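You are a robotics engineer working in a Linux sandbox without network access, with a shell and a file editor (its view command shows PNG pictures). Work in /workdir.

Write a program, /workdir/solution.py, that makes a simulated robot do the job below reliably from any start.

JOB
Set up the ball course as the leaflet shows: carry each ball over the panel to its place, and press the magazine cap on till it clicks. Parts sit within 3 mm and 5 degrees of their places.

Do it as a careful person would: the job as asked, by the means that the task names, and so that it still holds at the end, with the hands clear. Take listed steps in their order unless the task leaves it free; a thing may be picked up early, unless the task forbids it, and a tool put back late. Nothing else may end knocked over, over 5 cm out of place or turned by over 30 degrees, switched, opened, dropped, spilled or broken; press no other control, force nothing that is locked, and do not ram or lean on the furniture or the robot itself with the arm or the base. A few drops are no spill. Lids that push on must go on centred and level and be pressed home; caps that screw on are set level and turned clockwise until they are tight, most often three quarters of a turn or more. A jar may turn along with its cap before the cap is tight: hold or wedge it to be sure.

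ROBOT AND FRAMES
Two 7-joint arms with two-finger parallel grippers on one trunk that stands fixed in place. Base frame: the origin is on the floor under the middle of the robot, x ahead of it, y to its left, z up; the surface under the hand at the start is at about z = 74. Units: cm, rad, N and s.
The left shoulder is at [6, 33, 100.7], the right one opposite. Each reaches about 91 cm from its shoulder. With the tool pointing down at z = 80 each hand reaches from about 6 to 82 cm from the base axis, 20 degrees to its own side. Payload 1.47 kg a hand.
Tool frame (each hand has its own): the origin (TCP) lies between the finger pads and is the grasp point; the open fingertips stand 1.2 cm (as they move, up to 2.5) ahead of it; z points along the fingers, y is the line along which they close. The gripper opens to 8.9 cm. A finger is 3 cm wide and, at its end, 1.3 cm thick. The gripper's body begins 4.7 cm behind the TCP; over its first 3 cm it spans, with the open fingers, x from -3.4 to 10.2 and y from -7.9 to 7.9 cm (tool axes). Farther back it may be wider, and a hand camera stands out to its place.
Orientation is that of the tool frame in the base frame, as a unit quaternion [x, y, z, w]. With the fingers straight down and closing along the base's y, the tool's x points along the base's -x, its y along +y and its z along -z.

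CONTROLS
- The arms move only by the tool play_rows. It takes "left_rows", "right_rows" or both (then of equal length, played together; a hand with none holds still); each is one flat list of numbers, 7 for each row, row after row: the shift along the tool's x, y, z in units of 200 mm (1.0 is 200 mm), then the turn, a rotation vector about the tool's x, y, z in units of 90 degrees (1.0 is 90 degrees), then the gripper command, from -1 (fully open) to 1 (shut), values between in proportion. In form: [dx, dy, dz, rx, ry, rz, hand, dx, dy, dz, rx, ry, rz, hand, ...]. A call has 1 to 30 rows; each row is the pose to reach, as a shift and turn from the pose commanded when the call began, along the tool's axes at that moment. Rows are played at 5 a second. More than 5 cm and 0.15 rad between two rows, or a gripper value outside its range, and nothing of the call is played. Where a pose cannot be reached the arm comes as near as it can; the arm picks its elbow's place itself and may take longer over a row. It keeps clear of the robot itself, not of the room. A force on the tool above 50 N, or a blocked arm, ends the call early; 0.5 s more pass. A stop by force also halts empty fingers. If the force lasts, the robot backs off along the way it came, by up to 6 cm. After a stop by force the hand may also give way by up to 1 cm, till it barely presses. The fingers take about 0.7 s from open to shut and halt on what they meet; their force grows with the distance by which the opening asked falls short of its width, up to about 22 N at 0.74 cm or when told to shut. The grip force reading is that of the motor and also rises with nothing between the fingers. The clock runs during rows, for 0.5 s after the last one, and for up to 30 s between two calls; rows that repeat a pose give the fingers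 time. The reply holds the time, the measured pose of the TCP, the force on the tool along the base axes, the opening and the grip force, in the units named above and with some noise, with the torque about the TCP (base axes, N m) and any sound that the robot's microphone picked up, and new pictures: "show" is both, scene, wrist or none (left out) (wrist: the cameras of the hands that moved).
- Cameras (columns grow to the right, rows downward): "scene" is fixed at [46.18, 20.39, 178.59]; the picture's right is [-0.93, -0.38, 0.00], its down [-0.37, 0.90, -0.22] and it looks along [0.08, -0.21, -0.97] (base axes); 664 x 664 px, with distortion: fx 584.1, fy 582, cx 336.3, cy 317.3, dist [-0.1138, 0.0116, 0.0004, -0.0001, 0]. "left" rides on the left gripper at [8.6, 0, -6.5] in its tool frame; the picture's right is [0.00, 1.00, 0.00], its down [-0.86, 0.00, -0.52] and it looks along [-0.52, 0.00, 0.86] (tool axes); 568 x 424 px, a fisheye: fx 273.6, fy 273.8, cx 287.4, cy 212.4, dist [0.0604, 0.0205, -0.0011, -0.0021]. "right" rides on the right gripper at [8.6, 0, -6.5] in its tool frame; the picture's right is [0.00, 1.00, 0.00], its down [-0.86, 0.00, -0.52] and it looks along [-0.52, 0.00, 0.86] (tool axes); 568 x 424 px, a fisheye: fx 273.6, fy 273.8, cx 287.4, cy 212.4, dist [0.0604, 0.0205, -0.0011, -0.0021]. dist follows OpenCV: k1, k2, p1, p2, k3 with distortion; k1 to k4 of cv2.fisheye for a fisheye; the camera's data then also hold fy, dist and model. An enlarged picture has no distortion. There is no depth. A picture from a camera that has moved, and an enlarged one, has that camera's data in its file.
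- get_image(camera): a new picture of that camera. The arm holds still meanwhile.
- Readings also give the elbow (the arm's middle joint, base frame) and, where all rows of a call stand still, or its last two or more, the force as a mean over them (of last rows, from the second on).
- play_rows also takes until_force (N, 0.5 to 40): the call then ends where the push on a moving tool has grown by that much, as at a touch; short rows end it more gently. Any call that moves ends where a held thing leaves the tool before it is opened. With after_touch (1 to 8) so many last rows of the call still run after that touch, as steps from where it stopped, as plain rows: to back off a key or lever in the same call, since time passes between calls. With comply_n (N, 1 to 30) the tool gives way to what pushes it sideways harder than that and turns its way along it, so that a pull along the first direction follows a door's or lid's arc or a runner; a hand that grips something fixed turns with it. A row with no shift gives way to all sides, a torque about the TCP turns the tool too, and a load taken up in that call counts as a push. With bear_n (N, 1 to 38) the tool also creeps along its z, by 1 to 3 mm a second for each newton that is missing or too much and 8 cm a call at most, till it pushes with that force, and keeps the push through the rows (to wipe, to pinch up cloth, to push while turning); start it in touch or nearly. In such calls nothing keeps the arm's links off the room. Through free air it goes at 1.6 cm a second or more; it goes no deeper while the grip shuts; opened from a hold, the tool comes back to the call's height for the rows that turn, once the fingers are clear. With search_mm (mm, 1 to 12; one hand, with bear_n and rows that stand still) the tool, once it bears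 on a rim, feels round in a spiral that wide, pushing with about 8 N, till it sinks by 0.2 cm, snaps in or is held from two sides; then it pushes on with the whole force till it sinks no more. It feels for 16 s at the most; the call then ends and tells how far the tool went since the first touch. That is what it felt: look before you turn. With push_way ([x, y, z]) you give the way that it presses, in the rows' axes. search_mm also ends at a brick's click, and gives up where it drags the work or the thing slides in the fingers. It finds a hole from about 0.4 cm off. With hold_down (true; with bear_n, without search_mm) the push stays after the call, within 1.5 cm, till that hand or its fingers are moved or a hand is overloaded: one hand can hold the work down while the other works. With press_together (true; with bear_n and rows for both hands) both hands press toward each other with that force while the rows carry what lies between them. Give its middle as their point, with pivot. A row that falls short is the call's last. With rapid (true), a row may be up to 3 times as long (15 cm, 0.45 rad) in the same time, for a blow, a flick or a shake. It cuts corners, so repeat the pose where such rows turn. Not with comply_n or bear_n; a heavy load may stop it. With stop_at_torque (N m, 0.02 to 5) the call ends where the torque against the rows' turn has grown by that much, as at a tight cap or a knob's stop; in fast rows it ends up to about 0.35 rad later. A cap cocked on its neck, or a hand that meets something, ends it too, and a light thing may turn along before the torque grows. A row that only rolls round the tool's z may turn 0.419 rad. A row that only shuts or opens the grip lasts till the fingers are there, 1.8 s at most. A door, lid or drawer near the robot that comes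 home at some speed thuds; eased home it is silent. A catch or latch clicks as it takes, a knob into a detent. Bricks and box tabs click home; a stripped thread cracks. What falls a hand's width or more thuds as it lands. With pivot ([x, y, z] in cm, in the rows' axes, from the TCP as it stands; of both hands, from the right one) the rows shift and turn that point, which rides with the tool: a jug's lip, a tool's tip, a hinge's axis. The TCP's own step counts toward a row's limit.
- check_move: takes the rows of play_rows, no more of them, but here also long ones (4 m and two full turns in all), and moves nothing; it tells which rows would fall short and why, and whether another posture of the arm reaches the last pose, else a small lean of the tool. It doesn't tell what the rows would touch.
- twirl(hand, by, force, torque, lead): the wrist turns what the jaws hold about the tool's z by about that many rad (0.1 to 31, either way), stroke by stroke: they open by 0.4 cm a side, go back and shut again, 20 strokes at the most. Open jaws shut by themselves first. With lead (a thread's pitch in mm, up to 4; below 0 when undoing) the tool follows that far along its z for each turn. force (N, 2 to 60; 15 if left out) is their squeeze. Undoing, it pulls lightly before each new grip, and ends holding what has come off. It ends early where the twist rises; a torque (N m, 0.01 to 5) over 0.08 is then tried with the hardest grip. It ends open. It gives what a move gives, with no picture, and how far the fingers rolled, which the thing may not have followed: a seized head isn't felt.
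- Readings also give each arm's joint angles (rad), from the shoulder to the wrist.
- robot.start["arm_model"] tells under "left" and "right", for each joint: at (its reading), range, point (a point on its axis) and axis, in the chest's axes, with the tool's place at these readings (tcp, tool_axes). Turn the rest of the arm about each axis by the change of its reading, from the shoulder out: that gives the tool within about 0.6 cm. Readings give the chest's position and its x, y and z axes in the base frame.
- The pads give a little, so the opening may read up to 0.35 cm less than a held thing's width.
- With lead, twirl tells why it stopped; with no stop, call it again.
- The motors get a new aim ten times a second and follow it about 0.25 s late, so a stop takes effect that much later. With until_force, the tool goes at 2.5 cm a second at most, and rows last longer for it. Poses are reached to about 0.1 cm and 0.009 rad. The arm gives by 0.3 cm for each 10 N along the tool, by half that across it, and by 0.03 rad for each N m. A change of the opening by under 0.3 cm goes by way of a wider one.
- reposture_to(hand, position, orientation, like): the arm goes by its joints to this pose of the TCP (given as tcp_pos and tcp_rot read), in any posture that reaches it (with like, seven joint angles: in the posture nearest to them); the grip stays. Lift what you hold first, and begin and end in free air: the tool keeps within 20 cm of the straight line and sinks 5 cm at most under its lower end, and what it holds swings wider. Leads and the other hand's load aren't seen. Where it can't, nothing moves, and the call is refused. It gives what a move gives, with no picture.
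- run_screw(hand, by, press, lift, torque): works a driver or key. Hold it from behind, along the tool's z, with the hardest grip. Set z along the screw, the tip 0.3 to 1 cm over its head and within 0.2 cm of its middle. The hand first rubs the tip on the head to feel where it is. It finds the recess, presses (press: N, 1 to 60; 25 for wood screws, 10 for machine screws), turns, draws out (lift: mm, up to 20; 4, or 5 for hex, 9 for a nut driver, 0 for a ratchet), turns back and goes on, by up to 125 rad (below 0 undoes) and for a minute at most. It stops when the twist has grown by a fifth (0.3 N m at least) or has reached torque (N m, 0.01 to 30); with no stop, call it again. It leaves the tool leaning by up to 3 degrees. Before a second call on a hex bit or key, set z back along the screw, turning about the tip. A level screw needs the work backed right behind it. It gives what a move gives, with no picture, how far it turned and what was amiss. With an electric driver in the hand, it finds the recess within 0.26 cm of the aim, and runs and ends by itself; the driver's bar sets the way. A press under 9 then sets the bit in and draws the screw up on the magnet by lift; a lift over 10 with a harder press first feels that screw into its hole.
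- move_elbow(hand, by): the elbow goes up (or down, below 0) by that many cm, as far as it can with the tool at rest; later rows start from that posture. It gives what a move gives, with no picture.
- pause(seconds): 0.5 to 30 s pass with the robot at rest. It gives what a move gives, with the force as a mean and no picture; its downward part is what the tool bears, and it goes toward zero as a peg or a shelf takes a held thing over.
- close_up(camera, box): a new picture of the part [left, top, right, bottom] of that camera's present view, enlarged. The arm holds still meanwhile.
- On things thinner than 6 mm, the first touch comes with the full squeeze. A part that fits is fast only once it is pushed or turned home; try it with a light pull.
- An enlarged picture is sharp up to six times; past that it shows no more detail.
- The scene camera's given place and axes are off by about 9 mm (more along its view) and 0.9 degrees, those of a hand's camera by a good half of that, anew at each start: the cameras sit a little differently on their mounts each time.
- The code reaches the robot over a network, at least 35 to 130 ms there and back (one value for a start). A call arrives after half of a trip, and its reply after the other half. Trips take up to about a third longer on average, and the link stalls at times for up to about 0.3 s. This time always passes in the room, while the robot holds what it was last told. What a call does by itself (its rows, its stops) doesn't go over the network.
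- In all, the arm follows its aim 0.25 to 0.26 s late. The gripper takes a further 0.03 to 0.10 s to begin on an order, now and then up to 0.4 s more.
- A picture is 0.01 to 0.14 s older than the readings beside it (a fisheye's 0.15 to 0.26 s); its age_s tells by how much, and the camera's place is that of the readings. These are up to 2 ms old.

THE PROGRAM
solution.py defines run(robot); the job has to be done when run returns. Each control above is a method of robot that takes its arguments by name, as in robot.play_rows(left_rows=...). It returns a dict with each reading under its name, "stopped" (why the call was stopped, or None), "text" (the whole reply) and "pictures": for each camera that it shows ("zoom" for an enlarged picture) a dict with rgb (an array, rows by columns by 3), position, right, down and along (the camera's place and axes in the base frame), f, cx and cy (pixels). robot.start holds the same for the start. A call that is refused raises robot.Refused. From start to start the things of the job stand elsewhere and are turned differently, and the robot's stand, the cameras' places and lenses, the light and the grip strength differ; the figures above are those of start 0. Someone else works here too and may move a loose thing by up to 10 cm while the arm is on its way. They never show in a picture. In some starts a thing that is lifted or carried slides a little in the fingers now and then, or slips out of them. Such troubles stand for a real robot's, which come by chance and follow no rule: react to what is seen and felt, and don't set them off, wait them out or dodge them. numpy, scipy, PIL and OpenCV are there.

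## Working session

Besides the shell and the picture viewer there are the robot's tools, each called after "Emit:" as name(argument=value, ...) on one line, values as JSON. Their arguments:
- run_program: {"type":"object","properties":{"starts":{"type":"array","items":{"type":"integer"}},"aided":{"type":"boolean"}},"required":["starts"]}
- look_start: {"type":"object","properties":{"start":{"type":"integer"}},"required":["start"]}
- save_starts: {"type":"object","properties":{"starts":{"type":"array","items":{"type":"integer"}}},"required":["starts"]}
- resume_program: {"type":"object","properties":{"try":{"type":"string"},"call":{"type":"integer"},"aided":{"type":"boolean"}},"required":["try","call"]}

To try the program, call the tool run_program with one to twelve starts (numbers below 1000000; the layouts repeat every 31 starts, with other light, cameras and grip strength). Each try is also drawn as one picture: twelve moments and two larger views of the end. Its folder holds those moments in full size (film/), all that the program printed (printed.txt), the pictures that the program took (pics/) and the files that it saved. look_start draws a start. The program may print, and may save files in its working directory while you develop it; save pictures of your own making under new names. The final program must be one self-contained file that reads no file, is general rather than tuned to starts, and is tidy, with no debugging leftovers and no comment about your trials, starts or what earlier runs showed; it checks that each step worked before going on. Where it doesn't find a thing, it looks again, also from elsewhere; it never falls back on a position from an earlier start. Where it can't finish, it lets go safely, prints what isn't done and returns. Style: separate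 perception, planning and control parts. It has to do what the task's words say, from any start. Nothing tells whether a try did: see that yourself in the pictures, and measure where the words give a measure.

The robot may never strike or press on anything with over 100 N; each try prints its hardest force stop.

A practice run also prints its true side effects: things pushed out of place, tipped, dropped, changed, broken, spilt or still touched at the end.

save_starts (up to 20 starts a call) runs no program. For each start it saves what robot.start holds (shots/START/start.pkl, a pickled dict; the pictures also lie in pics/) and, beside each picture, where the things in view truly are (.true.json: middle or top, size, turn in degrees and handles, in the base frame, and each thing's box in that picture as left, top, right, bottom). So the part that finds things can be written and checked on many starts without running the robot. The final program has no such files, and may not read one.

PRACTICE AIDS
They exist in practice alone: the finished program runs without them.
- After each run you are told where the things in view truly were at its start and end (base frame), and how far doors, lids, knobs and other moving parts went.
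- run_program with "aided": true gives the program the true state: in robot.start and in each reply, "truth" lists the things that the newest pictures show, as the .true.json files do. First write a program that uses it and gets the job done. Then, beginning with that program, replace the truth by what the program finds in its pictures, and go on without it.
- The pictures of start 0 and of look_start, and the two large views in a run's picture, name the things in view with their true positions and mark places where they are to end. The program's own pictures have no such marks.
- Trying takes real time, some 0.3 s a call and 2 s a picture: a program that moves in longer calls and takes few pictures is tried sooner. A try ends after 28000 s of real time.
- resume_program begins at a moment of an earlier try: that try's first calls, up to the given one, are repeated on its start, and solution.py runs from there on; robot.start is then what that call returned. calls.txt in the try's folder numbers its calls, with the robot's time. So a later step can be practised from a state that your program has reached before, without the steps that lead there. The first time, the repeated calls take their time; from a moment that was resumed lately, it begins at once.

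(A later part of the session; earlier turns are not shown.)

```bash
cd /workdir && cat src/e_*.py src/f_*.py
```

```text
# ======================================================================================
# Planning
# ======================================================================================

SHOULDERS = {"left": np.array([6, 33, 100.7]), "right": np.array([6, -33, 100.7])}
SIDES = {"left": 1, "right": -1}
DOWNWARD = np.diag([1.0, -1.0, -1.0])
WRIST_BACK, WRIST_OFFSET, ARM_SPAN = 24.7, 7.6, 63.5
MOST_TWIST = 125


def other(side):
    return "left" if side == "right" else "right"


def stance(position, yaw, tilt=0.0, roll=0.0):
    """A tool pose. The camera is on the yaw side; with tilt the fingers point that way, raising the camera."""
    return Pose(position, turn(Z, yaw) @ turn(Y, -tilt) @ turn(X, roll) @ DOWNWARD)


def stance_of(side, pose, twist=0.0):
    """Position, yaw, tilt and roll of a tool pose, with the yaw nearest to the given twist of the wrist."""
    yaw, pitch, roll = Rotation.from_matrix(pose.R @ DOWNWARD).as_euler("ZYX", degrees=True)
    about = azimuth(pose.p - SHOULDERS[side]) + twist
    return np.r_[pose.p, about + wrap(yaw - about), -pitch, roll]


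def wrist_of(side, position, axis):
    """Where the forearm ends when the arm is stretched toward a tool at this position with this z axis."""
    hub = position - WRIST_BACK * axis
    inward = SHOULDERS[side] - hub
    return hub + WRIST_OFFSET * unit(inward - (inward * axis).sum(-1, keepdims=True) * axis)


def reach_left(side, position, axis):
    """How many cm the arm has to spare there."""
    distance = np.linalg.norm(wrist_of(side, position, axis) - SHOULDERS[side], axis=-1)
    return np.minimum(ARM_SPAN - distance, distance - 13)


def drawn_in(side, pose):
    """The pose, brought toward the shoulder as far as it takes to reach it."""
    inward = unit((SHOULDERS[side] - pose.p) * [1, 1, 0])
    for _ in range(40):
        if reach_left(side, pose.p, pose.axis) > 1:
            break
        pose = pose.shifted(inward)
    return pose


def leaned(side, pose):
    """The pose, leaned away from the shoulder as far as it takes to reach it."""
    lean = turn(unit(np.cross(pose.p - SHOULDERS[side], Z)), 1)
    for _ in range(30):
        if reach_left(side, pose.p, pose.axis) > 0.5:
            break
        pose = Pose(pose.p, lean @ pose.R)
    return drawn_in(side, pose) if reach_left(side, pose.p, pose.axis) < 0 else pose


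def viewpoint(target, yaw, tilt, distance):
    """The tool pose from which the hand's camera faces the target."""
    camera = stance((0, 0, 0), yaw, tilt) @ CAMERA_MOUNT
    return stance(target - distance * camera.axis - camera.p, yaw, tilt)


def parking(side):
    return stance((30, 46 * SIDES[side], 110), 0, 10)


def sweep(corners, step, swing):
    """Poses through a list of stances, at most `step` cm and `swing` degrees apart, slowing down at each."""
    stances = []
    for a, b in zip(corners, corners[1:]):
        effort = max(np.linalg.norm(b[:3] - a[:3]) / step, abs(b[3:] - a[3:]).sum() / swing)
        if effort > 0.5:
            pace = np.r_[0.5, np.ones(int(np.ceil(effort)) - 1), 0.5]
            stances += [a + share * (b - a) for share in np.cumsum(pace) / pace.sum()]
        elif effort > 0.02:
            stances.append(b)
    return [stance(s[:3], *s[3:]) for s in stances or corners[-1:]]


class Seat(NamedTuple):
    """Where the hand is to leave a thing, how far above that it comes clear of its holder, and how hard to push it there."""
    thing: Thing
    pose: Pose
    depth: float
    push: float


def on_level(thing, pose):
    return Seat(thing, pose, 0.6, 3.0) if isinstance(thing, Ball) else Seat(thing, pose, 2.0, 6.0)


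class Step(NamedTuple):
    """A step of the leaflet: the thing's place on its carrier, and how far it is to fall there from the hand."""
    thing: Thing
    carrier: Thing
    place: np.ndarray
    depth: float
    push: float
    fall: float = 0.0

    def target(self, table):
        return table.poses[self.carrier] @ Pose(self.place)

    def seat(self, table):
        return Seat(self.thing, self.target(table) @ Pose(self.fall * Z), self.depth, self.push)

    def is_done(self, table):
        return {self.thing, self.carrier} <= set(table.poses) and is_at(self.thing, table.poses[self.thing], self.target(table))


def is_at(thing, pose, target, cm=0.35):
    lean = 0 if isinstance(thing, Ball) else angle_between(pose.axis, target.axis)
    return np.linalg.norm(pose(thing.middle) - target(thing.middle)) < cm and lean < 4.5


def in_tube(ball, layer):
    height = (2 * layer + 1) * Ball.RADIUS
    return Step(ball, TUBE, height * Z, 0.6, 0.0, Tube.HEIGHT + 1.4 - height)


def on_stand(ball, stand):
    return Step(ball, stand, (stand.height + np.sqrt(Ball.RADIUS ** 2 - Stand.HOLLOW ** 2)) * Z, 0.6, 3.0)


def in_socket(thing, mouth, depth=Panel.SOCKET_DEPTH):
    return Step(thing, PANEL, mouth - depth * Z, depth, 8.0)


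STEPS = (in_socket(PLATE, Panel.GUIDE_MOUTH, Panel.GUIDE_MOUTH[2] - Panel.TOP),
         in_socket(TUBE, Panel.TUBE_MOUTH),
         in_tube(BLACK, 0), in_tube(WHITE, 1), in_tube(RED, 2),
         Step(CAP, TUBE, (Tube.HEIGHT - Cap.SKIRT) * Z, Cap.SKIRT, 20.0),
         in_socket(SHORT_STAND, Panel.NEAR_MOUTH), in_socket(TALL_STAND, Panel.FAR_MOUTH),
         on_stand(ORANGE, SHORT_STAND), on_stand(GREEN, TALL_STAND))


def open_steps(table):
    return [step for step in STEPS if not step.is_done(table)]


class Stop(NamedTuple):
    """A tool pose at which to take or leave a thing, how wide the fingers open there and how much room they have."""
    cost: float
    tool: Pose
    opening: float
    gap: float


class Transfer(NamedTuple):
    cost: float
    side: str
    pick: Stop
    place: Stop

    @property
    def roomy(self):
        return self.pick.gap > 0.45


def spins(step):
    return [Pose(R=turn(Z, yaw)) for yaw in range(0, 360, step)]


def hold(point, width, bite, tilt, aside=0.0):
    """The tool pose that has the point `bite` cm behind the fingertips and `aside` cm off the pads' middle."""
    return stance(point, 0, tilt) @ Pose((-aside, 0, bite - tip_reach(width)))


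def holds_of(thing):
    """The ways to hold a thing, as tool poses in its frame, and the turns that leave the thing as it is."""
    tilts = (0, 7, 14, 21, 30, 40, 50, 60, 70, 80, 90, -10, -25, -45)
    if isinstance(thing, Ball):
        return ([hold(0 * Z, thing.width, 0.9, 0)],
                [spin @ Pose(R=turn(Y, -tilt) @ turn(X, roll)) for spin in spins(10)
                 for tilt in (0, 6, 12, 18, 25, 32, 40, -10) for roll in (0, -11, 11)])
    if thing is PLATE:
        return [hold((along, 0, thing.HEIGHT - 1.2), thing.width, 1.8, tilt)
                for along in (0, 2.5, -2.5) for tilt in (0, 10, 20, -10, -20)], spins(180)
    if thing is CAP:
        return [hold((0.35 + 0.85 * np.sin(np.radians(abs(tilt)))) * Z, thing.width, 0, tilt, -0.7 * np.clip(tilt / 15, -1, 1))
                for tilt in (0, 6, 12, 18, 24, 30, 36, -8, -16)], spins(10)
    if thing is TUBE:
        return [hold((thing.HEIGHT - 1.8) * Z, thing.width, 1.6, tilt) for tilt in tilts], spins(10)
    return [hold((thing.height - 0.6) * Z, thing.width, 1.3, tilt) for tilt in tilts], spins(10)


def forearm(side, tool):
    wrist = wrist_of(side, tool.p, tool.axis)
    return cylinder(5.5, (-4, 25)).placed(Pose(wrist, aligning(Z, SHOULDERS[side] - wrist)))


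class Room:
    """What the hand has to keep clear of."""
    CRUISE = TABLE + 15.0
    FAR = 2.0

    def __init__(self, table, without=None, more=()):
        self.clouds = [pose(thing.skin) for thing, pose in table.poses.items() if thing is not without] + list(more)
        self.lows, self.highs = np.array([(cloud.min(0), cloud.max(0)) for cloud in self.clouds]).swapaxes(0, 1)

    def gaps(self, side, tool, body):
        """How far the body (a list of solids in the tool's frame) and the forearm keep from the table and each thing."""
        gaps = np.full(len(self.clouds) + 1, self.FAR)
        for solids in [part.placed(tool) for part in body] + [forearm(side, tool)]:
            low, high = solids.bounds()
            gaps[-1] = min(gaps[-1], 2 * (low[2] - TABLE))
            low, high = low - self.FAR, high + self.FAR
            for i in np.flatnonzero(((self.highs > low) & (self.lows < high)).all(1)):
                near = self.clouds[i][((self.clouds[i] > low) & (self.clouds[i] < high)).all(1)]
                gaps[i] = solids.distance(near).min(initial=gaps[i])
        return gaps

    def above(self, tool, body, extra=0.0):
        """The tool pose, raised till the body clears whatever may stand loose on the table."""
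        return tool.shifted(max(0.0, self.CRUISE + extra - join(body).placed(tool).bounds()[0][2]) * Z)

    def flight(self, side, tools, body):
        """A clear route from the first tool pose to above the last one, by way of those between."""
        best = (-np.inf, None)
        for extra in np.arange(0, 19, 1.5):
            route = [leaned(side, self.above(tool, body, extra)) for tool in tools]
            samples = sweep([stance_of(side, tool) for tool in route], 3.0, 15.0)
            gap = min(self.gaps(side, tool, body).min() for tool in samples)
            if gap > best[0] + 0.1:
                best = gap, route
            if gap >= self.FAR:
                break
        return best[1]


def posture_costs(side, tools, rise):
    """How awkward each pose is for the arm, which must be able to rise from it; infinite where it cannot be taken."""
    position, axes = np.array([tool.p for tool in tools]), np.array([tool.R for tool in tools])
    spare = np.minimum(*(reach_left(side, position + lift * Z, axes[:, :, 2]) for lift in (0, rise)))
    outward, heading = position - SHOULDERS[side], np.cross(Z, axes[:, :, 1])
    twist = abs(wrap(np.degrees(np.arctan2(heading[:, 1], heading[:, 0]) - np.arctan2(outward[:, 1], outward[:, 0]))))
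    tilt, roll = np.degrees(np.arccos(np.clip(-axes[:, 2, 2], -1, 1))), np.degrees(np.arcsin(abs(axes[:, 2, 1])))
    costs = (1 - ramp(spare, 0.5, 5)) ** 2 + 1.5 * (twist / MOST_TWIST) ** 3 + tilt / 40 + roll / 15
    return np.where((spare > 0.5) & (twist < MOST_TWIST) & (tilt < 92) & (roll < 20), costs, np.inf)


def best_stop(room, side, tools, rise, openings, bound, drawbacks=0.0):
    """The best of some tool poses, if it costs less than the bound."""
    best, costs = None, posture_costs(side, tools, rise) + drawbacks
    bodies = [[HAND_BODY, fingers(opening)] for _, opening in openings]
    for rank, i in enumerate(np.argsort(costs)):
        if costs[i] >= bound or best and rank > 50 * best.cost:
            break
        for (extra, opening), body in zip(openings, bodies):
            if costs[i] + extra < bound:
                gaps = room.gaps(side, tools[i], body)
                total = costs[i] + extra + 3 * ((1 - gaps / room.FAR) ** 2).sum()
                if gaps.min() > 0.15 and total < bound:
                    best, bound = Stop(total, tools[i], opening, gaps.min()), total - 0.1
    return best


def plan_transfer(table, seat, refused=(), any_roomy=False):
    """Chooses the arm and the tool poses that take a thing to its seat, or returns None.

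    `refused` lists sides and tool poses that have turned out not to work.
    """
    thing, start = seat.thing, table.poses[seat.thing]
    room, (holds, turns), best = Room(table, thing), holds_of(thing), None
    if isinstance(thing, Ball):
        start = Pose(start.p)

    def stop(side, pose, way, rise, openings, bound, drawback=0.0):
        tools = [pose @ spin @ way for spin in turns]
        failed = [any(side == s and tool.near(other, 1.0, 20) for s, other in refused) for tool in tools]
        return best_stop(room, side, tools, rise, openings, bound, drawback + np.where(failed, np.inf, 0.0))

    for way, side in itertools.product(holds, SIDES):
        bound, lopsided = best.cost if best else 30.0, 0.4 * abs(way.p[0]) if thing is PLATE else 0.0
        pick = stop(side, start, way, 4.0, [(0, thing.width + 2.4), (0.8, thing.width + 1.2)], bound, lopsided)
        place = pick and stop(side, seat.pose, way, seat.depth + 2, [(0, thing.width + 1.5)], bound - pick.cost)
        if place:
            best = Transfer(pick.cost + place.cost, side, pick, place)
            if any_roomy and best.roomy:
                break
    return best


def has_room(table, seat, refused):
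    plan = plan_transfer(table, seat, refused, any_roomy=True)
    return plan is not None and plan.roomy


def will_have_room(table, step, refused):
    """Tells whether the hand will get at the step's thing easily once the steps before it are done."""
    for earlier in itertools.takewhile(lambda other_step: other_step is not step, STEPS):
        if not earlier.is_done(table):
            table = table.with_thing(earlier.thing, earlier.target(table))
    return has_room(table, step.seat(table), refused)


def free_spots(table, thing):
    """A few places on the bare table, beside or in front of the panel, that lie well apart from everything."""
    spots = table.panel(grid(np.arange(-18, 7, 2), np.arange(-44, 39, 2), [0]))
    room = np.minimum(table.solids(without=[thing]).distance(spots + Z), 10) - 0.01 * abs(spots[:, 1])
    chosen = []
    for spot in spots[np.argsort(-room)][:np.count_nonzero(room > 5)]:
        if len(chosen) < 3 and all(np.linalg.norm(spot - taken) > 15 for taken in chosen):
            chosen.append(spot)
    return chosen


def plan_clearing(table, refused):
    """A seat on the bare table for a thing that would be hard to get at when its turn comes, or that is in another's way."""
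    steps = [step for step in open_steps(table) if step.thing in table.poses]
    for number, step in enumerate(steps):
        if will_have_room(table, step, refused):
            continue
        at = table.poses[step.thing].p
        for mover in steps[number:]:
            thing = mover.thing
            if thing is PLATE or np.linalg.norm(table.poses[thing].p - at) > 14:
                continue
            for spot in free_spots(table, thing):
                seat = on_level(thing, thing.rests[0][0].shifted(spot))
                after = table.with_thing(thing, seat.pose)
                if not will_have_room(after, step, refused):
                    continue
                if will_have_room(after, mover, refused) and has_room(table, seat, refused):
                    return seat
    return None


def plan_watch(table, side, seat, holder):
    """Where the free hand stands to see a thing from the side while the other hand, at `holder`, seats it. May be None."""
    arm = join([join([HAND_BODY, fingers(seat.thing.width)]).placed(holder), forearm(other(side), holder)])
    room = Room(table, more=[arm._replace(half=arm.half + 4.0).skin(3.0)])
    screens, points = join([table.solids(without=[TUBE]), arm]), seat.pose(seat.thing.skin[::7]) + 0.5 * seat.depth * Z
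    tools, drawbacks = [], []
    for bearing, slant in itertools.product(range(0, 360, 15), (52, 62)):
        sight, facing = turn(Z, bearing) @ turn(Y, -slant) @ -Z, stance((0, 0, 0), bearing, slant + 9)
        tool = room.above(facing.shifted(points.mean(0) - 30 * sight - facing(CAMERA_MOUNT.p)), [HAND_BODY, fingers(OPEN)])
        hidden = screens.hides(points, tool(CAMERA_MOUNT.p)).mean()
        tools.append(tool)
        drawbacks.append(4 * hidden + 3 * (1 - abs(sight @ holder.R[:, 1])))
    stop = best_stop(room, side, tools, 0.0, [(0, OPEN)], 30.0, np.array(drawbacks))
    return stop and stop.tool


def clamped(thing, grip):
    """The pose in the tool frame that the closing fingers give a thing: centred and square between the pads."""
    if thing is PLATE:
        squaring = aligning(grip.R[:, 1], np.sign(grip.R[1, 1]) * Y)
    else:
        squaring = np.eye(3) if isinstance(thing, Ball) else aligning(grip.axis, grip.axis * [1, 0, 1])
    return Pose(squaring @ grip.p * [1, 0, 1], squaring @ grip.R)


def following(thing, tool, before, after):
    """The tool pose that stands to the thing at `after` as the given one did at `before`, turned no more than need be."""
    return squared_up(thing, tool, tool.inverse() @ before, after)


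def squared_up(thing, tool, grip, goal):
    """The tool pose nearest to the given one that puts the held thing at the goal."""
    held = tool @ grip
    if isinstance(thing, Ball):
        correction = np.eye(3)
    elif thing is PLATE:
        correction = max((goal.R @ spin.R @ held.R.T for spin in spins(180)), key=np.trace)
    else:
        correction = aligning(held.axis, goal.axis)
    return Pose(goal.p - correction @ tool.R @ grip.p, correction @ tool.R)


def plan_place(table, seat, side, grip, planned):
    """Where the tool has to be to seat a thing as it now sits in the fingers, or None. The planned stop is kept if it still does."""
    room, openings = Room(table, seat.thing), [(0, planned.opening)]
    kept = squared_up(seat.thing, planned.tool, grip, seat.pose)
    if reach_left(side, kept.p + seat.depth * Z, kept.axis) > -0.3 and room.gaps(side, kept, [HAND_BODY, fingers(planned.opening)]).min() > 0:
        return planned._replace(tool=kept)
    way = Pose(-grip.p @ DOWNWARD, DOWNWARD) if isinstance(seat.thing, Ball) else grip.inverse()
    return best_stop(room, side, [seat.pose @ spin @ way for spin in holds_of(seat.thing)[1]], seat.depth + 1, openings, 30.0)


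def corner_first(depth):
    """Poses of the plate, from its seat, that lead it into the guides: one corner goes in and leans on its guide, then the other."""
    corner, lean = -6 * X, turn(Y, -4)
    path = [Pose(corner + (x, 0, depth + z), lean) @ Pose(-corner) for x, z in ((0.17, 0.4), (0.17, -0.5), (-0.16, -0.5), (-0.12, -1.3))]
    return path + [Pose((depth - 1.3) * Z)]
```

```bash
cd /workdir && cat src/g_*.py src/h_*.py
```

```text
# ======================================================================================
# Control
# ======================================================================================

class Setback(Exception):
    """Something did not go as planned; the step may be tried again."""


class Rig:
    """The robot's arms and cameras, with their latest readings."""
    PACES = {"quick": (9.0, 18.0), "steady": (4.5, 7.8), "slow": (2.0, 4.0), "feel": (0.45, 1.5), "creep": (0.15, 1.0)}

    def __init__(self, robot):
        self.robot, self.readings = robot, dict(robot.start)
        self.cameras = {name: Camera(name) for name in ("scene", *SIDES)}
        self.asked_opening = dict.fromkeys(SIDES, OPEN)
        self.clicks = 0

    def tool(self, side):
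        return Pose(self.readings[side + "_tcp_pos"], Rotation.from_quat(self.readings[side + "_tcp_rot"]).as_matrix())

    def opening(self, side):
        return self.readings[side + "_opening"]

    def force(self, side):
        return np.array(self.readings[side + "_ft_force"])

    def stance(self, side):
        return stance_of(side, self.tool(side), SIDES[side] * np.degrees(self.readings[side + "_joint angles"][6]))

    def view(self, camera, picture):
        if camera in SIDES:
            other_hand = [part.placed(self.tool(other(camera))) for part in (HAND_BODY, fingers(self.opening(other(camera))))]
            return View(picture, self.cameras[camera], self.tool(camera), self.opening(camera), other_hand)
        return View(picture, self.cameras[camera])

    def start_views(self):
        return [self.view(name, picture) for name, picture in self.robot.start["pictures"].items()]

    def look(self, camera):
        return self.view(camera, self.robot.get_image(camera=camera)["pictures"][camera])

    def close_up(self, side, points, margin=1.0):
        """An enlarged view of the points from a hand's camera."""
        eye = self.tool(side) @ CAMERA_MOUNT
        wide = View({**self.robot.start["pictures"][side], "position": eye.p, **dict(zip(("right", "down", "along"), eye.R.T))}, Camera(side))
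        pixels = wide.project(points)
        half = np.clip(np.ptp(pixels, axis=0).max() / 2 + margin * wide.scale_at(points.mean(0)), 48, 170)
        middle = np.clip((pixels.min(0) + pixels.max(0)) / 2, half, wide.size - half)
        frame = [int(edge) for edge in (*(middle - half), *(middle + half))]
        return self.view(side, self.robot.close_up(camera=side, box=frame)["pictures"]["zoom"])

    def play(self, steps, **options):
        """Plays rows given for each hand as poses in its present tool frame."""
        length, rows = max(map(len, steps.values())), {}
        for side, poses in steps.items():
            grip = float(np.clip(1 - 2 * self.asked_opening[side] / OPEN, -1, 1))
            poses = poses + poses[-1:] * (length - len(poses))
            rows[side + "_rows"] = [float(v) for p in poses for v in (*p.p / 20, *rotvec(p.R) / (np.pi / 2), grip)]
        try:
            reply = self.robot.play_rows(**rows, **options)
        except self.robot.Refused as refusal:
            raise Setback(f"a move was refused ({refusal})") from refusal
        self.readings.update(reply)
        self.clicks += any(word in str(reply.get("heard")) for word in ("click", "snap"))
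        return reply

    def move(self, routes, pace="steady", rest=2, **options):
        """Takes each given hand through its list of poses and lets it come to rest. Returns the last reply."""
        paths = {side: sweep([self.stance(side)] + [stance_of(side, p) for p in poses], *self.PACES[pace])
                 for side, poses in routes.items()}
        paths = {side: poses + poses[-1:] * rest for side, poses in paths.items()}
        if pace == "quick":
            options["rapid"] = True
        while True:
            steps = {side: [self.tool(side).inverse() @ p for p in poses[:30]] for side, poses in paths.items()}
            overturned = [i for poses in steps.values() for i, p in enumerate(poses) if np.linalg.norm(rotvec(p.R)) > 2.8]
            count = max(1, min(overturned + [30]))
            reply = self.play({side: poses[:count] for side, poses in steps.items()}, **options)
            paths = {side: poses[count:] for side, poses in paths.items() if poses[count:]}
            if reply["stopped"] or not paths:
                return reply

    def shift(self, shifts, pace, rest=2, **options):
        """Moves each given hand straight by a vector of the base frame, without turning it."""
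        count = max(1, int(np.ceil(max(map(np.linalg.norm, shifts.values())) / self.PACES[pace][0])))
        shares = [*np.arange(1, count + 1) / count, *[1.0] * rest]
        if pace == "quick":
            options["rapid"] = True
        for first in range(0, len(shares), 30):
            begun = shares[first - 1] if first else 0.0
            reply = self.play({side: [Pose((share - begun) * shift @ self.tool(side).R) for share in shares[first:first + 30]]
                               for side, shift in shifts.items()}, **options)
            if reply["stopped"]:
                break
        return reply

    def set_fingers(self, side, opening):
        self.asked_opening[side] = opening
        return self.play({side: [Pose()] * 2})


class Lookout:
    """Takes the cameras where they are needed and keeps the map of the table up to date."""
    WIDE = (((-8, 24, 0), 0, 33, 46), ((4, 34, 0), 25, 50, 48))
    CLOSE = (((0, 2, 3), 40, 35, 33), ((0, 2, 3), -95, 35, 33))

    def __init__(self, rig):
        self.rig, self.table, self.watcher = rig, None, None

    def travel(self, goals):
        """Takes empty hands to the given poses, over everything that is known."""
        rig, routes = self.rig, {}
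        if self.watcher in goals:
            self.watcher = None
        for side, goal in goals.items():
            if not rig.tool(side).near(goal, 1, 3):
                body = [HAND_BODY, fingers(max(rig.opening(side), rig.asked_opening[side]))]
                routes[side] = Room(self.table).flight(side, [rig.tool(side), goal], body) if self.table else [goal]
        if routes:
            rig.move(routes, "quick")

    def park(self, *sides):
        self.travel({side: parking(side) for side in sides})

    def tour(self, middle, enlarge=False):
        """Goes round the table with both hands and returns the views."""
        rig, views = self.rig, []

        def station(side, offset, yaw, tilt, distance):
            return drawn_in(side, viewpoint(middle + np.multiply(offset, (1, SIDES[side], 1)), yaw * SIDES[side], tilt, distance))

        rig.asked_opening = dict.fromkeys(SIDES, OPEN)
        for stop in self.WIDE:
            self.travel({side: station(side, *stop) for side in SIDES})
            views += [rig.look(side) for side in SIDES]
        for side, stop in itertools.product(reversed(SIDES), self.CLOSE):
            self.travel({side: station(side, *stop), other(side): parking(other(side))})
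            views.append(rig.look(side))
            if enlarge:
                views.append(rig.close_up(side, middle + grid((-8, 8), (-17, 17), [Panel.TOP])))
        self.park(*SIDES)
        return views + [rig.look("scene")]

    def find_panel(self):
        """Finds the panel, calibrates the cameras on it, and returns the plain views that were taken for that."""
        rig = self.rig
        guess, share = rough_panel(rig.start_views())
        rig.shift({side: max(110 - rig.tool(side).p[2], 0) * Z for side in SIDES}, "quick", rest=0)
        for _ in range(3):
            if share < 0.3:
                self.travel({side: stance((40, 22 * sign, 115), 0, 35) for side, sign in SIDES.items()})
                guess, share = rough_panel([rig.look(camera) for camera in rig.cameras])
            if guess is not None:
                views = self.tour(guess.p, enlarge=True)
                panel, agreeing = calibrate(views, guess)
                if all(sum(view.camera.name == side for view in agreeing) >= 3 for side in SIDES):
                    self.table = Table(panel)
                    return [view for view in views if view.plain and (view.camera.name in SIDES or view in agreeing)]
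            share = 0.0
        raise Setback("the panel was not found")

    def search(self, views, things):
        """Looks for the things all over the table, first where they were last seen and where they belong."""
        table = self.table
        search = Search(table, views, table.panel.p[:2] + (8, -8), (42, 62))
        for thing in things:
            hints = [table.poses.pop(thing)] if thing in table.poses else []
            hints += [step.target(table) for step in STEPS if step.thing is thing and step.carrier in table.poses and not step.fall]
            if thing is PARTS_RACK and PLATE in table.poses:
                hints += [table.poses[PLATE] @ spin @ PartsRack.SLOT.inverse() for spin in spins(180)]
            pose = search.find(thing, hints)
            if pose is not None:
                table.poses[thing] = pose

    def survey(self):
        self.search(self.find_panel(), (LEAFLET, BINDER, BALL_RACK, PLATE, PARTS_RACK, *PARTS[1:]))

    def take_stock(self):
        """Looks round the table, makes sure of what has been placed and finds everything else anew."""
        table = self.table
        self.park(*SIDES)
        for step in open_steps(table)[:1]:
            if step.fall:
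                self.peek(step, "left")
        views = self.tour(table.panel.p)
        settled = [step.thing for step in STEPS if step.is_done(table)
                   and (step.fall or table.examine(step.thing, [table.poses[step.thing]], views, 0).edges > 0.3)]
        if len(settled) < len(PARTS):
            self.search(views, [thing for thing in (BALL_RACK, PARTS_RACK, *PARTS) if thing not in settled])

    def check_around(self, side, thing):
        """Makes sure from above that the thing and its loose neighbours are where they were. Returns those that are not."""
        table, view, moved = self.table, self.rig.look(side), []
        middle, loose = table.poses[thing].p, [step.thing for step in open_steps(table)]
        for near in [thing] + [t for t in loose if t is not thing and t in table.poses]:
            before = table.poses[near]
            if near is thing or np.linalg.norm(before.p - middle) < 26 and table.shows(near, view):
                sighting = table.examine(near, [before], [view], 0.44)
                if near is thing and sighting.sure:
                    table.poses[near] = sighting.pose
                elif near is thing or sighting.edges < 0.3:
                    pose = Search(table, [view], before.p[:2], (20, 20)).find(near)
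                    if pose is not None:
                        table.poses[near] = pose
                        moved.append(near)
                    elif near is thing:
                        raise Setback(f"the {thing} is no longer where it was")
        return moved

    def pinpoint(self, side, thing):
        """Measures a loose thing in an enlarged view. Returns whether it is there."""
        before = self.table.poses[thing]
        view = self.rig.close_up(side, before(thing.skin))
        sighting = self.table.examine(thing, [before], [view], 0.66, STANDING)
        if sighting.sure:
            self.table.poses[thing] = sighting.pose
        return sighting.sure

    def watch(self, side, seat, holder):
        """Brings the free hand's camera to the side of the seat."""
        tool = plan_watch(self.table, side, seat, holder)
        if tool is not None:
            self.rig.asked_opening[side] = OPEN
            self.travel({side: tool})
            self.watcher = side

    def close_ups(self, side, thing, pose):
        return [self.rig.close_up(camera, pose(thing.skin), 1.5) for camera in (side, self.watcher) if camera]

    def measure_grip(self, side, thing, grip):
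        """The held thing's pose in the tool frame."""
        tool = self.rig.tool(side)
        sighting = self.table.examine_held(thing, grip, self.close_ups(side, thing, tool @ grip))
        if sighting.edges < 0.25:
            raise Setback(f"the {thing} does not show between the fingers")
        return tool.inverse() @ sighting.pose

    def confirm(self, side, thing, left_at):
        """Notes the pose of a thing that has just been let go, if it shows there."""
        sighting = self.table.examine(thing, [left_at], self.close_ups(side, thing, left_at), 0.3, FREE)
        if sighting.edges > 0.35:
            self.table.poses[thing] = sighting.pose

    def peek(self, step, side):
        """Looks down the tube, and notes the step's ball there if it lies on top."""
        mouth, target = self.table.poses[TUBE](Tube.HEIGHT * Z), step.target(self.table)
        self.travel({side: viewpoint(mouth, azimuth(mouth - SHOULDERS[side]), 31, 20)})
        if self.table.colour_of(self.rig.look(side), target(0.8 * spokes(12))) == step.thing.colour:
            self.table.poses[step.thing] = target


class Handler:
    """Picks things up, carries them and puts them in their seats."""

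    def __init__(self, rig, lookout):
        self.rig, self.lookout, self.table = rig, lookout, lookout.table
        self.refused = []
        self.side = self.thing = self.grip = self.origin = None

    @property
    def holding(self):
        return self.thing is not None and abs(self.rig.opening(self.side) - self.thing.width + 0.1) < 0.4

    @property
    def held_pose(self):
        return self.rig.tool(self.side) @ self.grip

    def height_over(self, seat):
        return (self.held_pose.p - seat.pose.p)[2]

    def check_hold(self):
        if self.thing is not None and not self.holding:
            raise Setback(f"the {self.thing} slipped out of the fingers")

    def go(self, route, pace, stop=None, **options):
        """Moves the working hand. Returns whether a touch ended the move; raises where anything else went wrong."""
        reply = self.rig.move({self.side: route}, pace, **options)
        self.check_hold()
        if reply["stopped"] and "until_force" not in options:
            raise Setback(reply["stopped"])
        if not reply["stopped"] and not self.rig.tool(self.side).near(route[-1], 1.0, 4):
            self.refused.append((self.side, stop.tool if stop else route[-1]))
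            raise Setback("the arm fell short of a pose")
        return bool(reply["stopped"])

    def shift(self, vector, pace, **options):
        self.rig.shift({self.side: vector}, pace, **options)
        self.check_hold()

    def line_up(self, tool, point, within):
        """Takes out what a move to the tool pose has left sideways at a point of the tool frame."""
        for _ in range(3):
            error = tool(point) - self.rig.tool(self.side)(point)
            if np.hypot(*error[:2]) > within:
                self.shift(error, "slow", rest=1)

    def approach(self, seat):
        """Brings the open fingers right over the thing, following it if it is moved meanwhile. Returns the plan."""
        rig, table, thing = self.rig, self.table, seat.thing
        for _ in range(4):
            plan, planned_at = plan_transfer(table, seat, self.refused), table.poses[thing]
            if plan is None:
                raise Setback(f"no hand can take the {thing} to its place")
            side = self.side = plan.side
            self.lookout.park(other(side))
            rig.asked_opening[side] = plan.pick.opening
            self.lookout.travel({side: plan.pick.tool})
            if self.lookout.check_around(side, thing):
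                continue
            tool = following(thing, plan.pick.tool, planned_at, table.poses[thing])
            top, tips = thing.solids.placed(table.poses[thing]).bounds()[1], fingers(plan.pick.opening).placed(tool).bounds()[0]
            self.go([leaned(side, tool.shifted((top[2] + 1.5 - tips[2]) * Z))], "steady", plan.pick)
            if not self.lookout.pinpoint(side, thing):
                raise Setback(f"the {thing} could not be made out from above")
            return plan._replace(pick=plan.pick._replace(tool=following(thing, plan.pick.tool, planned_at, table.poses[thing])))
        raise Setback(f"things kept moving round the {thing}")

    def take(self, seat):
        """Picks the thing up. Returns the stop that was planned for leaving it."""
        rig, thing = self.rig, seat.thing
        plan = self.approach(seat)
        if self.go([plan.pick.tool.shifted(2 * Z), plan.pick.tool], "feel", plan.pick, rest=1, until_force=5):
            self.refused.append((self.side, plan.pick.tool))
            raise Setback(f"the fingers met something on their way to the {thing}")
        self.line_up(plan.pick.tool, 0 * Z, 0.12)
        rig.set_fingers(self.side, 0)
        start = self.table.poses.pop(thing)
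        self.thing, self.grip = thing, clamped(thing, rig.tool(self.side).inverse() @ start)
        self.origin = on_level(thing, start), plan.pick
        if not self.holding:
            raise Setback(f"the fingers did not close on the {thing}")
        self.go([rig.tool(self.side).shifted(3 * Z)], "slow", rest=0)
        return plan.place

    def hover(self, seat, stop):
        return leaned(self.side, stop.tool.shifted((seat.depth + 2.5) * Z))

    def carry(self, seat, stop, by_way_of=()):
        """Carries the thing to above its seat, where the other hand comes to watch unless it is a ball."""
        side, over = self.side, self.hover(seat, stop)
        body = [HAND_BODY, fingers(self.thing.width), self.thing.solids.placed(self.grip)]
        between = [Pose((*point[:2], over.p[2]), over.R) for point in by_way_of]
        self.lookout.park(other(side))
        self.go(Room(self.table).flight(side, [self.rig.tool(side), *between, over], body) + [over], "steady", stop)
        if not isinstance(self.thing, Ball):
            self.lookout.watch(other(side), seat, stop.tool)

    def aim(self, seat, stop):
        """Looks how the thing sits in the fingers. Returns the stop that seats it."""
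        for _ in range(4):
            self.grip = self.lookout.measure_grip(self.side, self.thing, self.grip)
            planned, stop = stop, plan_place(self.table, seat, self.side, self.grip, stop)
            if stop is None:
                raise Setback(f"the {self.thing} has turned too far in the fingers")
            if stop.tool.near(planned.tool, 1.0, 4):
                break
            if stop.tool.near(planned.tool, 8, 30):
                self.go([self.hover(seat, stop)], "slow", stop)
            else:
                self.carry(seat, stop)
        return stop

    def lower(self, seat, stop, goal):
        """Leads the thing into its seat and pushes it home, unless it catches on the way in."""
        path = corner_first(seat.depth) if self.thing is PLATE else [Pose((seat.depth + z) * Z) for z in (0.4, -0.5)]
        first, *lead = (goal.shifted(pose.p) if self.thing is not PLATE else seat.pose @ pose @ seat.pose.inverse() @ goal for pose in path)
        self.go([first], "slow", stop, rest=1)
        self.line_up(first, self.grip.p, 0.06)
        if seat.depth > 1:
            if self.go(lead, "creep", stop, rest=0, until_force=7):
                return
            self.go([goal.shifted(0.4 * Z)], "feel", stop, rest=0, until_force=10)
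        beyond = 0.5 + 0.03 * seat.push if seat.push else 0.0
        self.shift(-(self.height_over(seat) + beyond) * Z, "creep", rest=1, until_force=seat.push or 4)

    def is_seated(self, seat):
        if isinstance(self.thing, Ball):
            return self.height_over(seat) < 0.6
        self.grip = self.lookout.measure_grip(self.side, self.thing, self.grip)
        return is_at(self.thing, self.held_pose, seat.pose, 0.6 if self.thing is CAP else 0.35)

    def put(self, seat, stop):
        """Seats the thing, lets go of it and raises the hand. Returns where the thing was left."""
        for aside in (0 * X, 0 * X, 0 * X, *(0.15 * spokes(4))):
            stop = self.aim(seat, stop)
            self.lower(seat, stop, stop.tool.shifted(aside))
            if self.is_seated(seat):
                break
            self.shift((seat.depth + 2 - self.height_over(seat)) * Z, "slow")
        else:
            raise Setback(f"the {self.thing} did not go in")
        left_at = self.held_pose
        self.rig.set_fingers(self.side, stop.opening)
        self.thing = None
        self.go([leaned(self.side, self.rig.tool(self.side).shifted(rise * Z)) for rise in (3.5, 7)], "slow")
        return left_at

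    def press(self, top):
        """Presses on a point from above with the shut fingertips."""
        side, facing = self.side, Pose(R=self.rig.tool(self.side).R)
        tips = fingers(0).placed(facing).skin(0.3)
        touch = facing.shifted(top - tips[tips[:, 2] < tips[:, 2].min() + 0.03].mean(0))
        self.rig.set_fingers(side, 0)
        self.go([touch.shifted(1.5 * Z)], "slow")
        self.shift(-2.8 * Z, "creep", rest=1, until_force=28)
        self.rig.asked_opening[side] = OPEN
        self.go([leaned(side, touch.shifted(7 * Z))], "slow")

    def clear_out(self):
        """After a setback: puts back what is still held, opens the fingers and raises the hand."""
        rig = self.rig
        if self.holding:
            seat, stop = self.origin
            try:
                self.carry(seat, stop)
                self.table.poses[seat.thing] = self.put(seat, stop)
            except Setback:
                if self.holding:
                    rig.shift({self.side: -self.height_over(seat) * Z}, "feel", until_force=4)
        if self.side:
            rig.set_fingers(self.side, min(OPEN, max(rig.opening(self.side), rig.asked_opening[self.side] - 1.5) + 1.5))
            rig.shift({self.side: 3 * Z}, "slow", rest=0)
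        self.thing = None


# ======================================================================================
# The job
# ======================================================================================

class Job:
    MOST_SETBACKS = 4
    MOST_CLEARINGS = 4

    def __init__(self, robot):
        self.rig = Rig(robot)
        self.lookout = Lookout(self.rig)
        self.handler = None
        self.clearings = 0
        self.cap_pressed = False

    @property
    def table(self):
        return self.lookout.table

    def make_room(self):
        """Moves things that are, or will be, hard to get at or in the way to the bare table."""
        handler = self.handler
        while self.clearings < self.MOST_CLEARINGS and (seat := plan_clearing(self.table, handler.refused)):
            self.clearings += 1
            stop = handler.take(seat)
            handler.carry(seat, stop)
            self.lookout.confirm(handler.side, seat.thing, handler.put(seat, stop))

    def carry_out(self, step):
        handler, thing = self.handler, step.thing
        self.make_room()
        if thing not in self.table.poses:
            raise Setback(f"the {thing} was not found")
        seat = step.seat(self.table)
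        stop = handler.take(seat)
        handler.carry(seat, stop, [self.table.panel(2 * Y)] if isinstance(thing, Ball) else [])
        clicks = self.rig.clicks
        left_at = handler.put(seat, stop)
        if thing is CAP and self.rig.clicks == clicks:
            handler.press(left_at(Cap.HEIGHT * Z))
        if step.fall:
            self.lookout.peek(step, handler.side)
        else:
            self.lookout.confirm(handler.side, thing, left_at)
        if not step.is_done(self.table):
            raise Setback(f"the {thing} does not show at its place")

    def work(self):
        """Takes the open steps in their order, and looks everything over after a setback and at the end."""
        setbacks = 0
        while open_steps(self.table) and setbacks < self.MOST_SETBACKS:
            try:
                while steps := open_steps(self.table):
                    self.carry_out(steps[0])
            except Setback as trouble:
                print(f"Setback: {trouble}.")
                setbacks += 1
                self.handler.clear_out()
            self.lookout.take_stock()

    def run(self):
        """Returns the things that are not at their places in the end."""
        try:
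            self.lookout.survey()
            self.handler = Handler(self.rig, self.lookout)
            self.work()
        except Setback as trouble:
            print(f"Giving up: {trouble}.")
        return [step.thing for step in (open_steps(self.table) if self.table else STEPS)]


def run(robot):
    left = Job(robot).run()
    print("Not in place: " + ", ".join(map(str, left)) if left else "The ball course is set up.")
```

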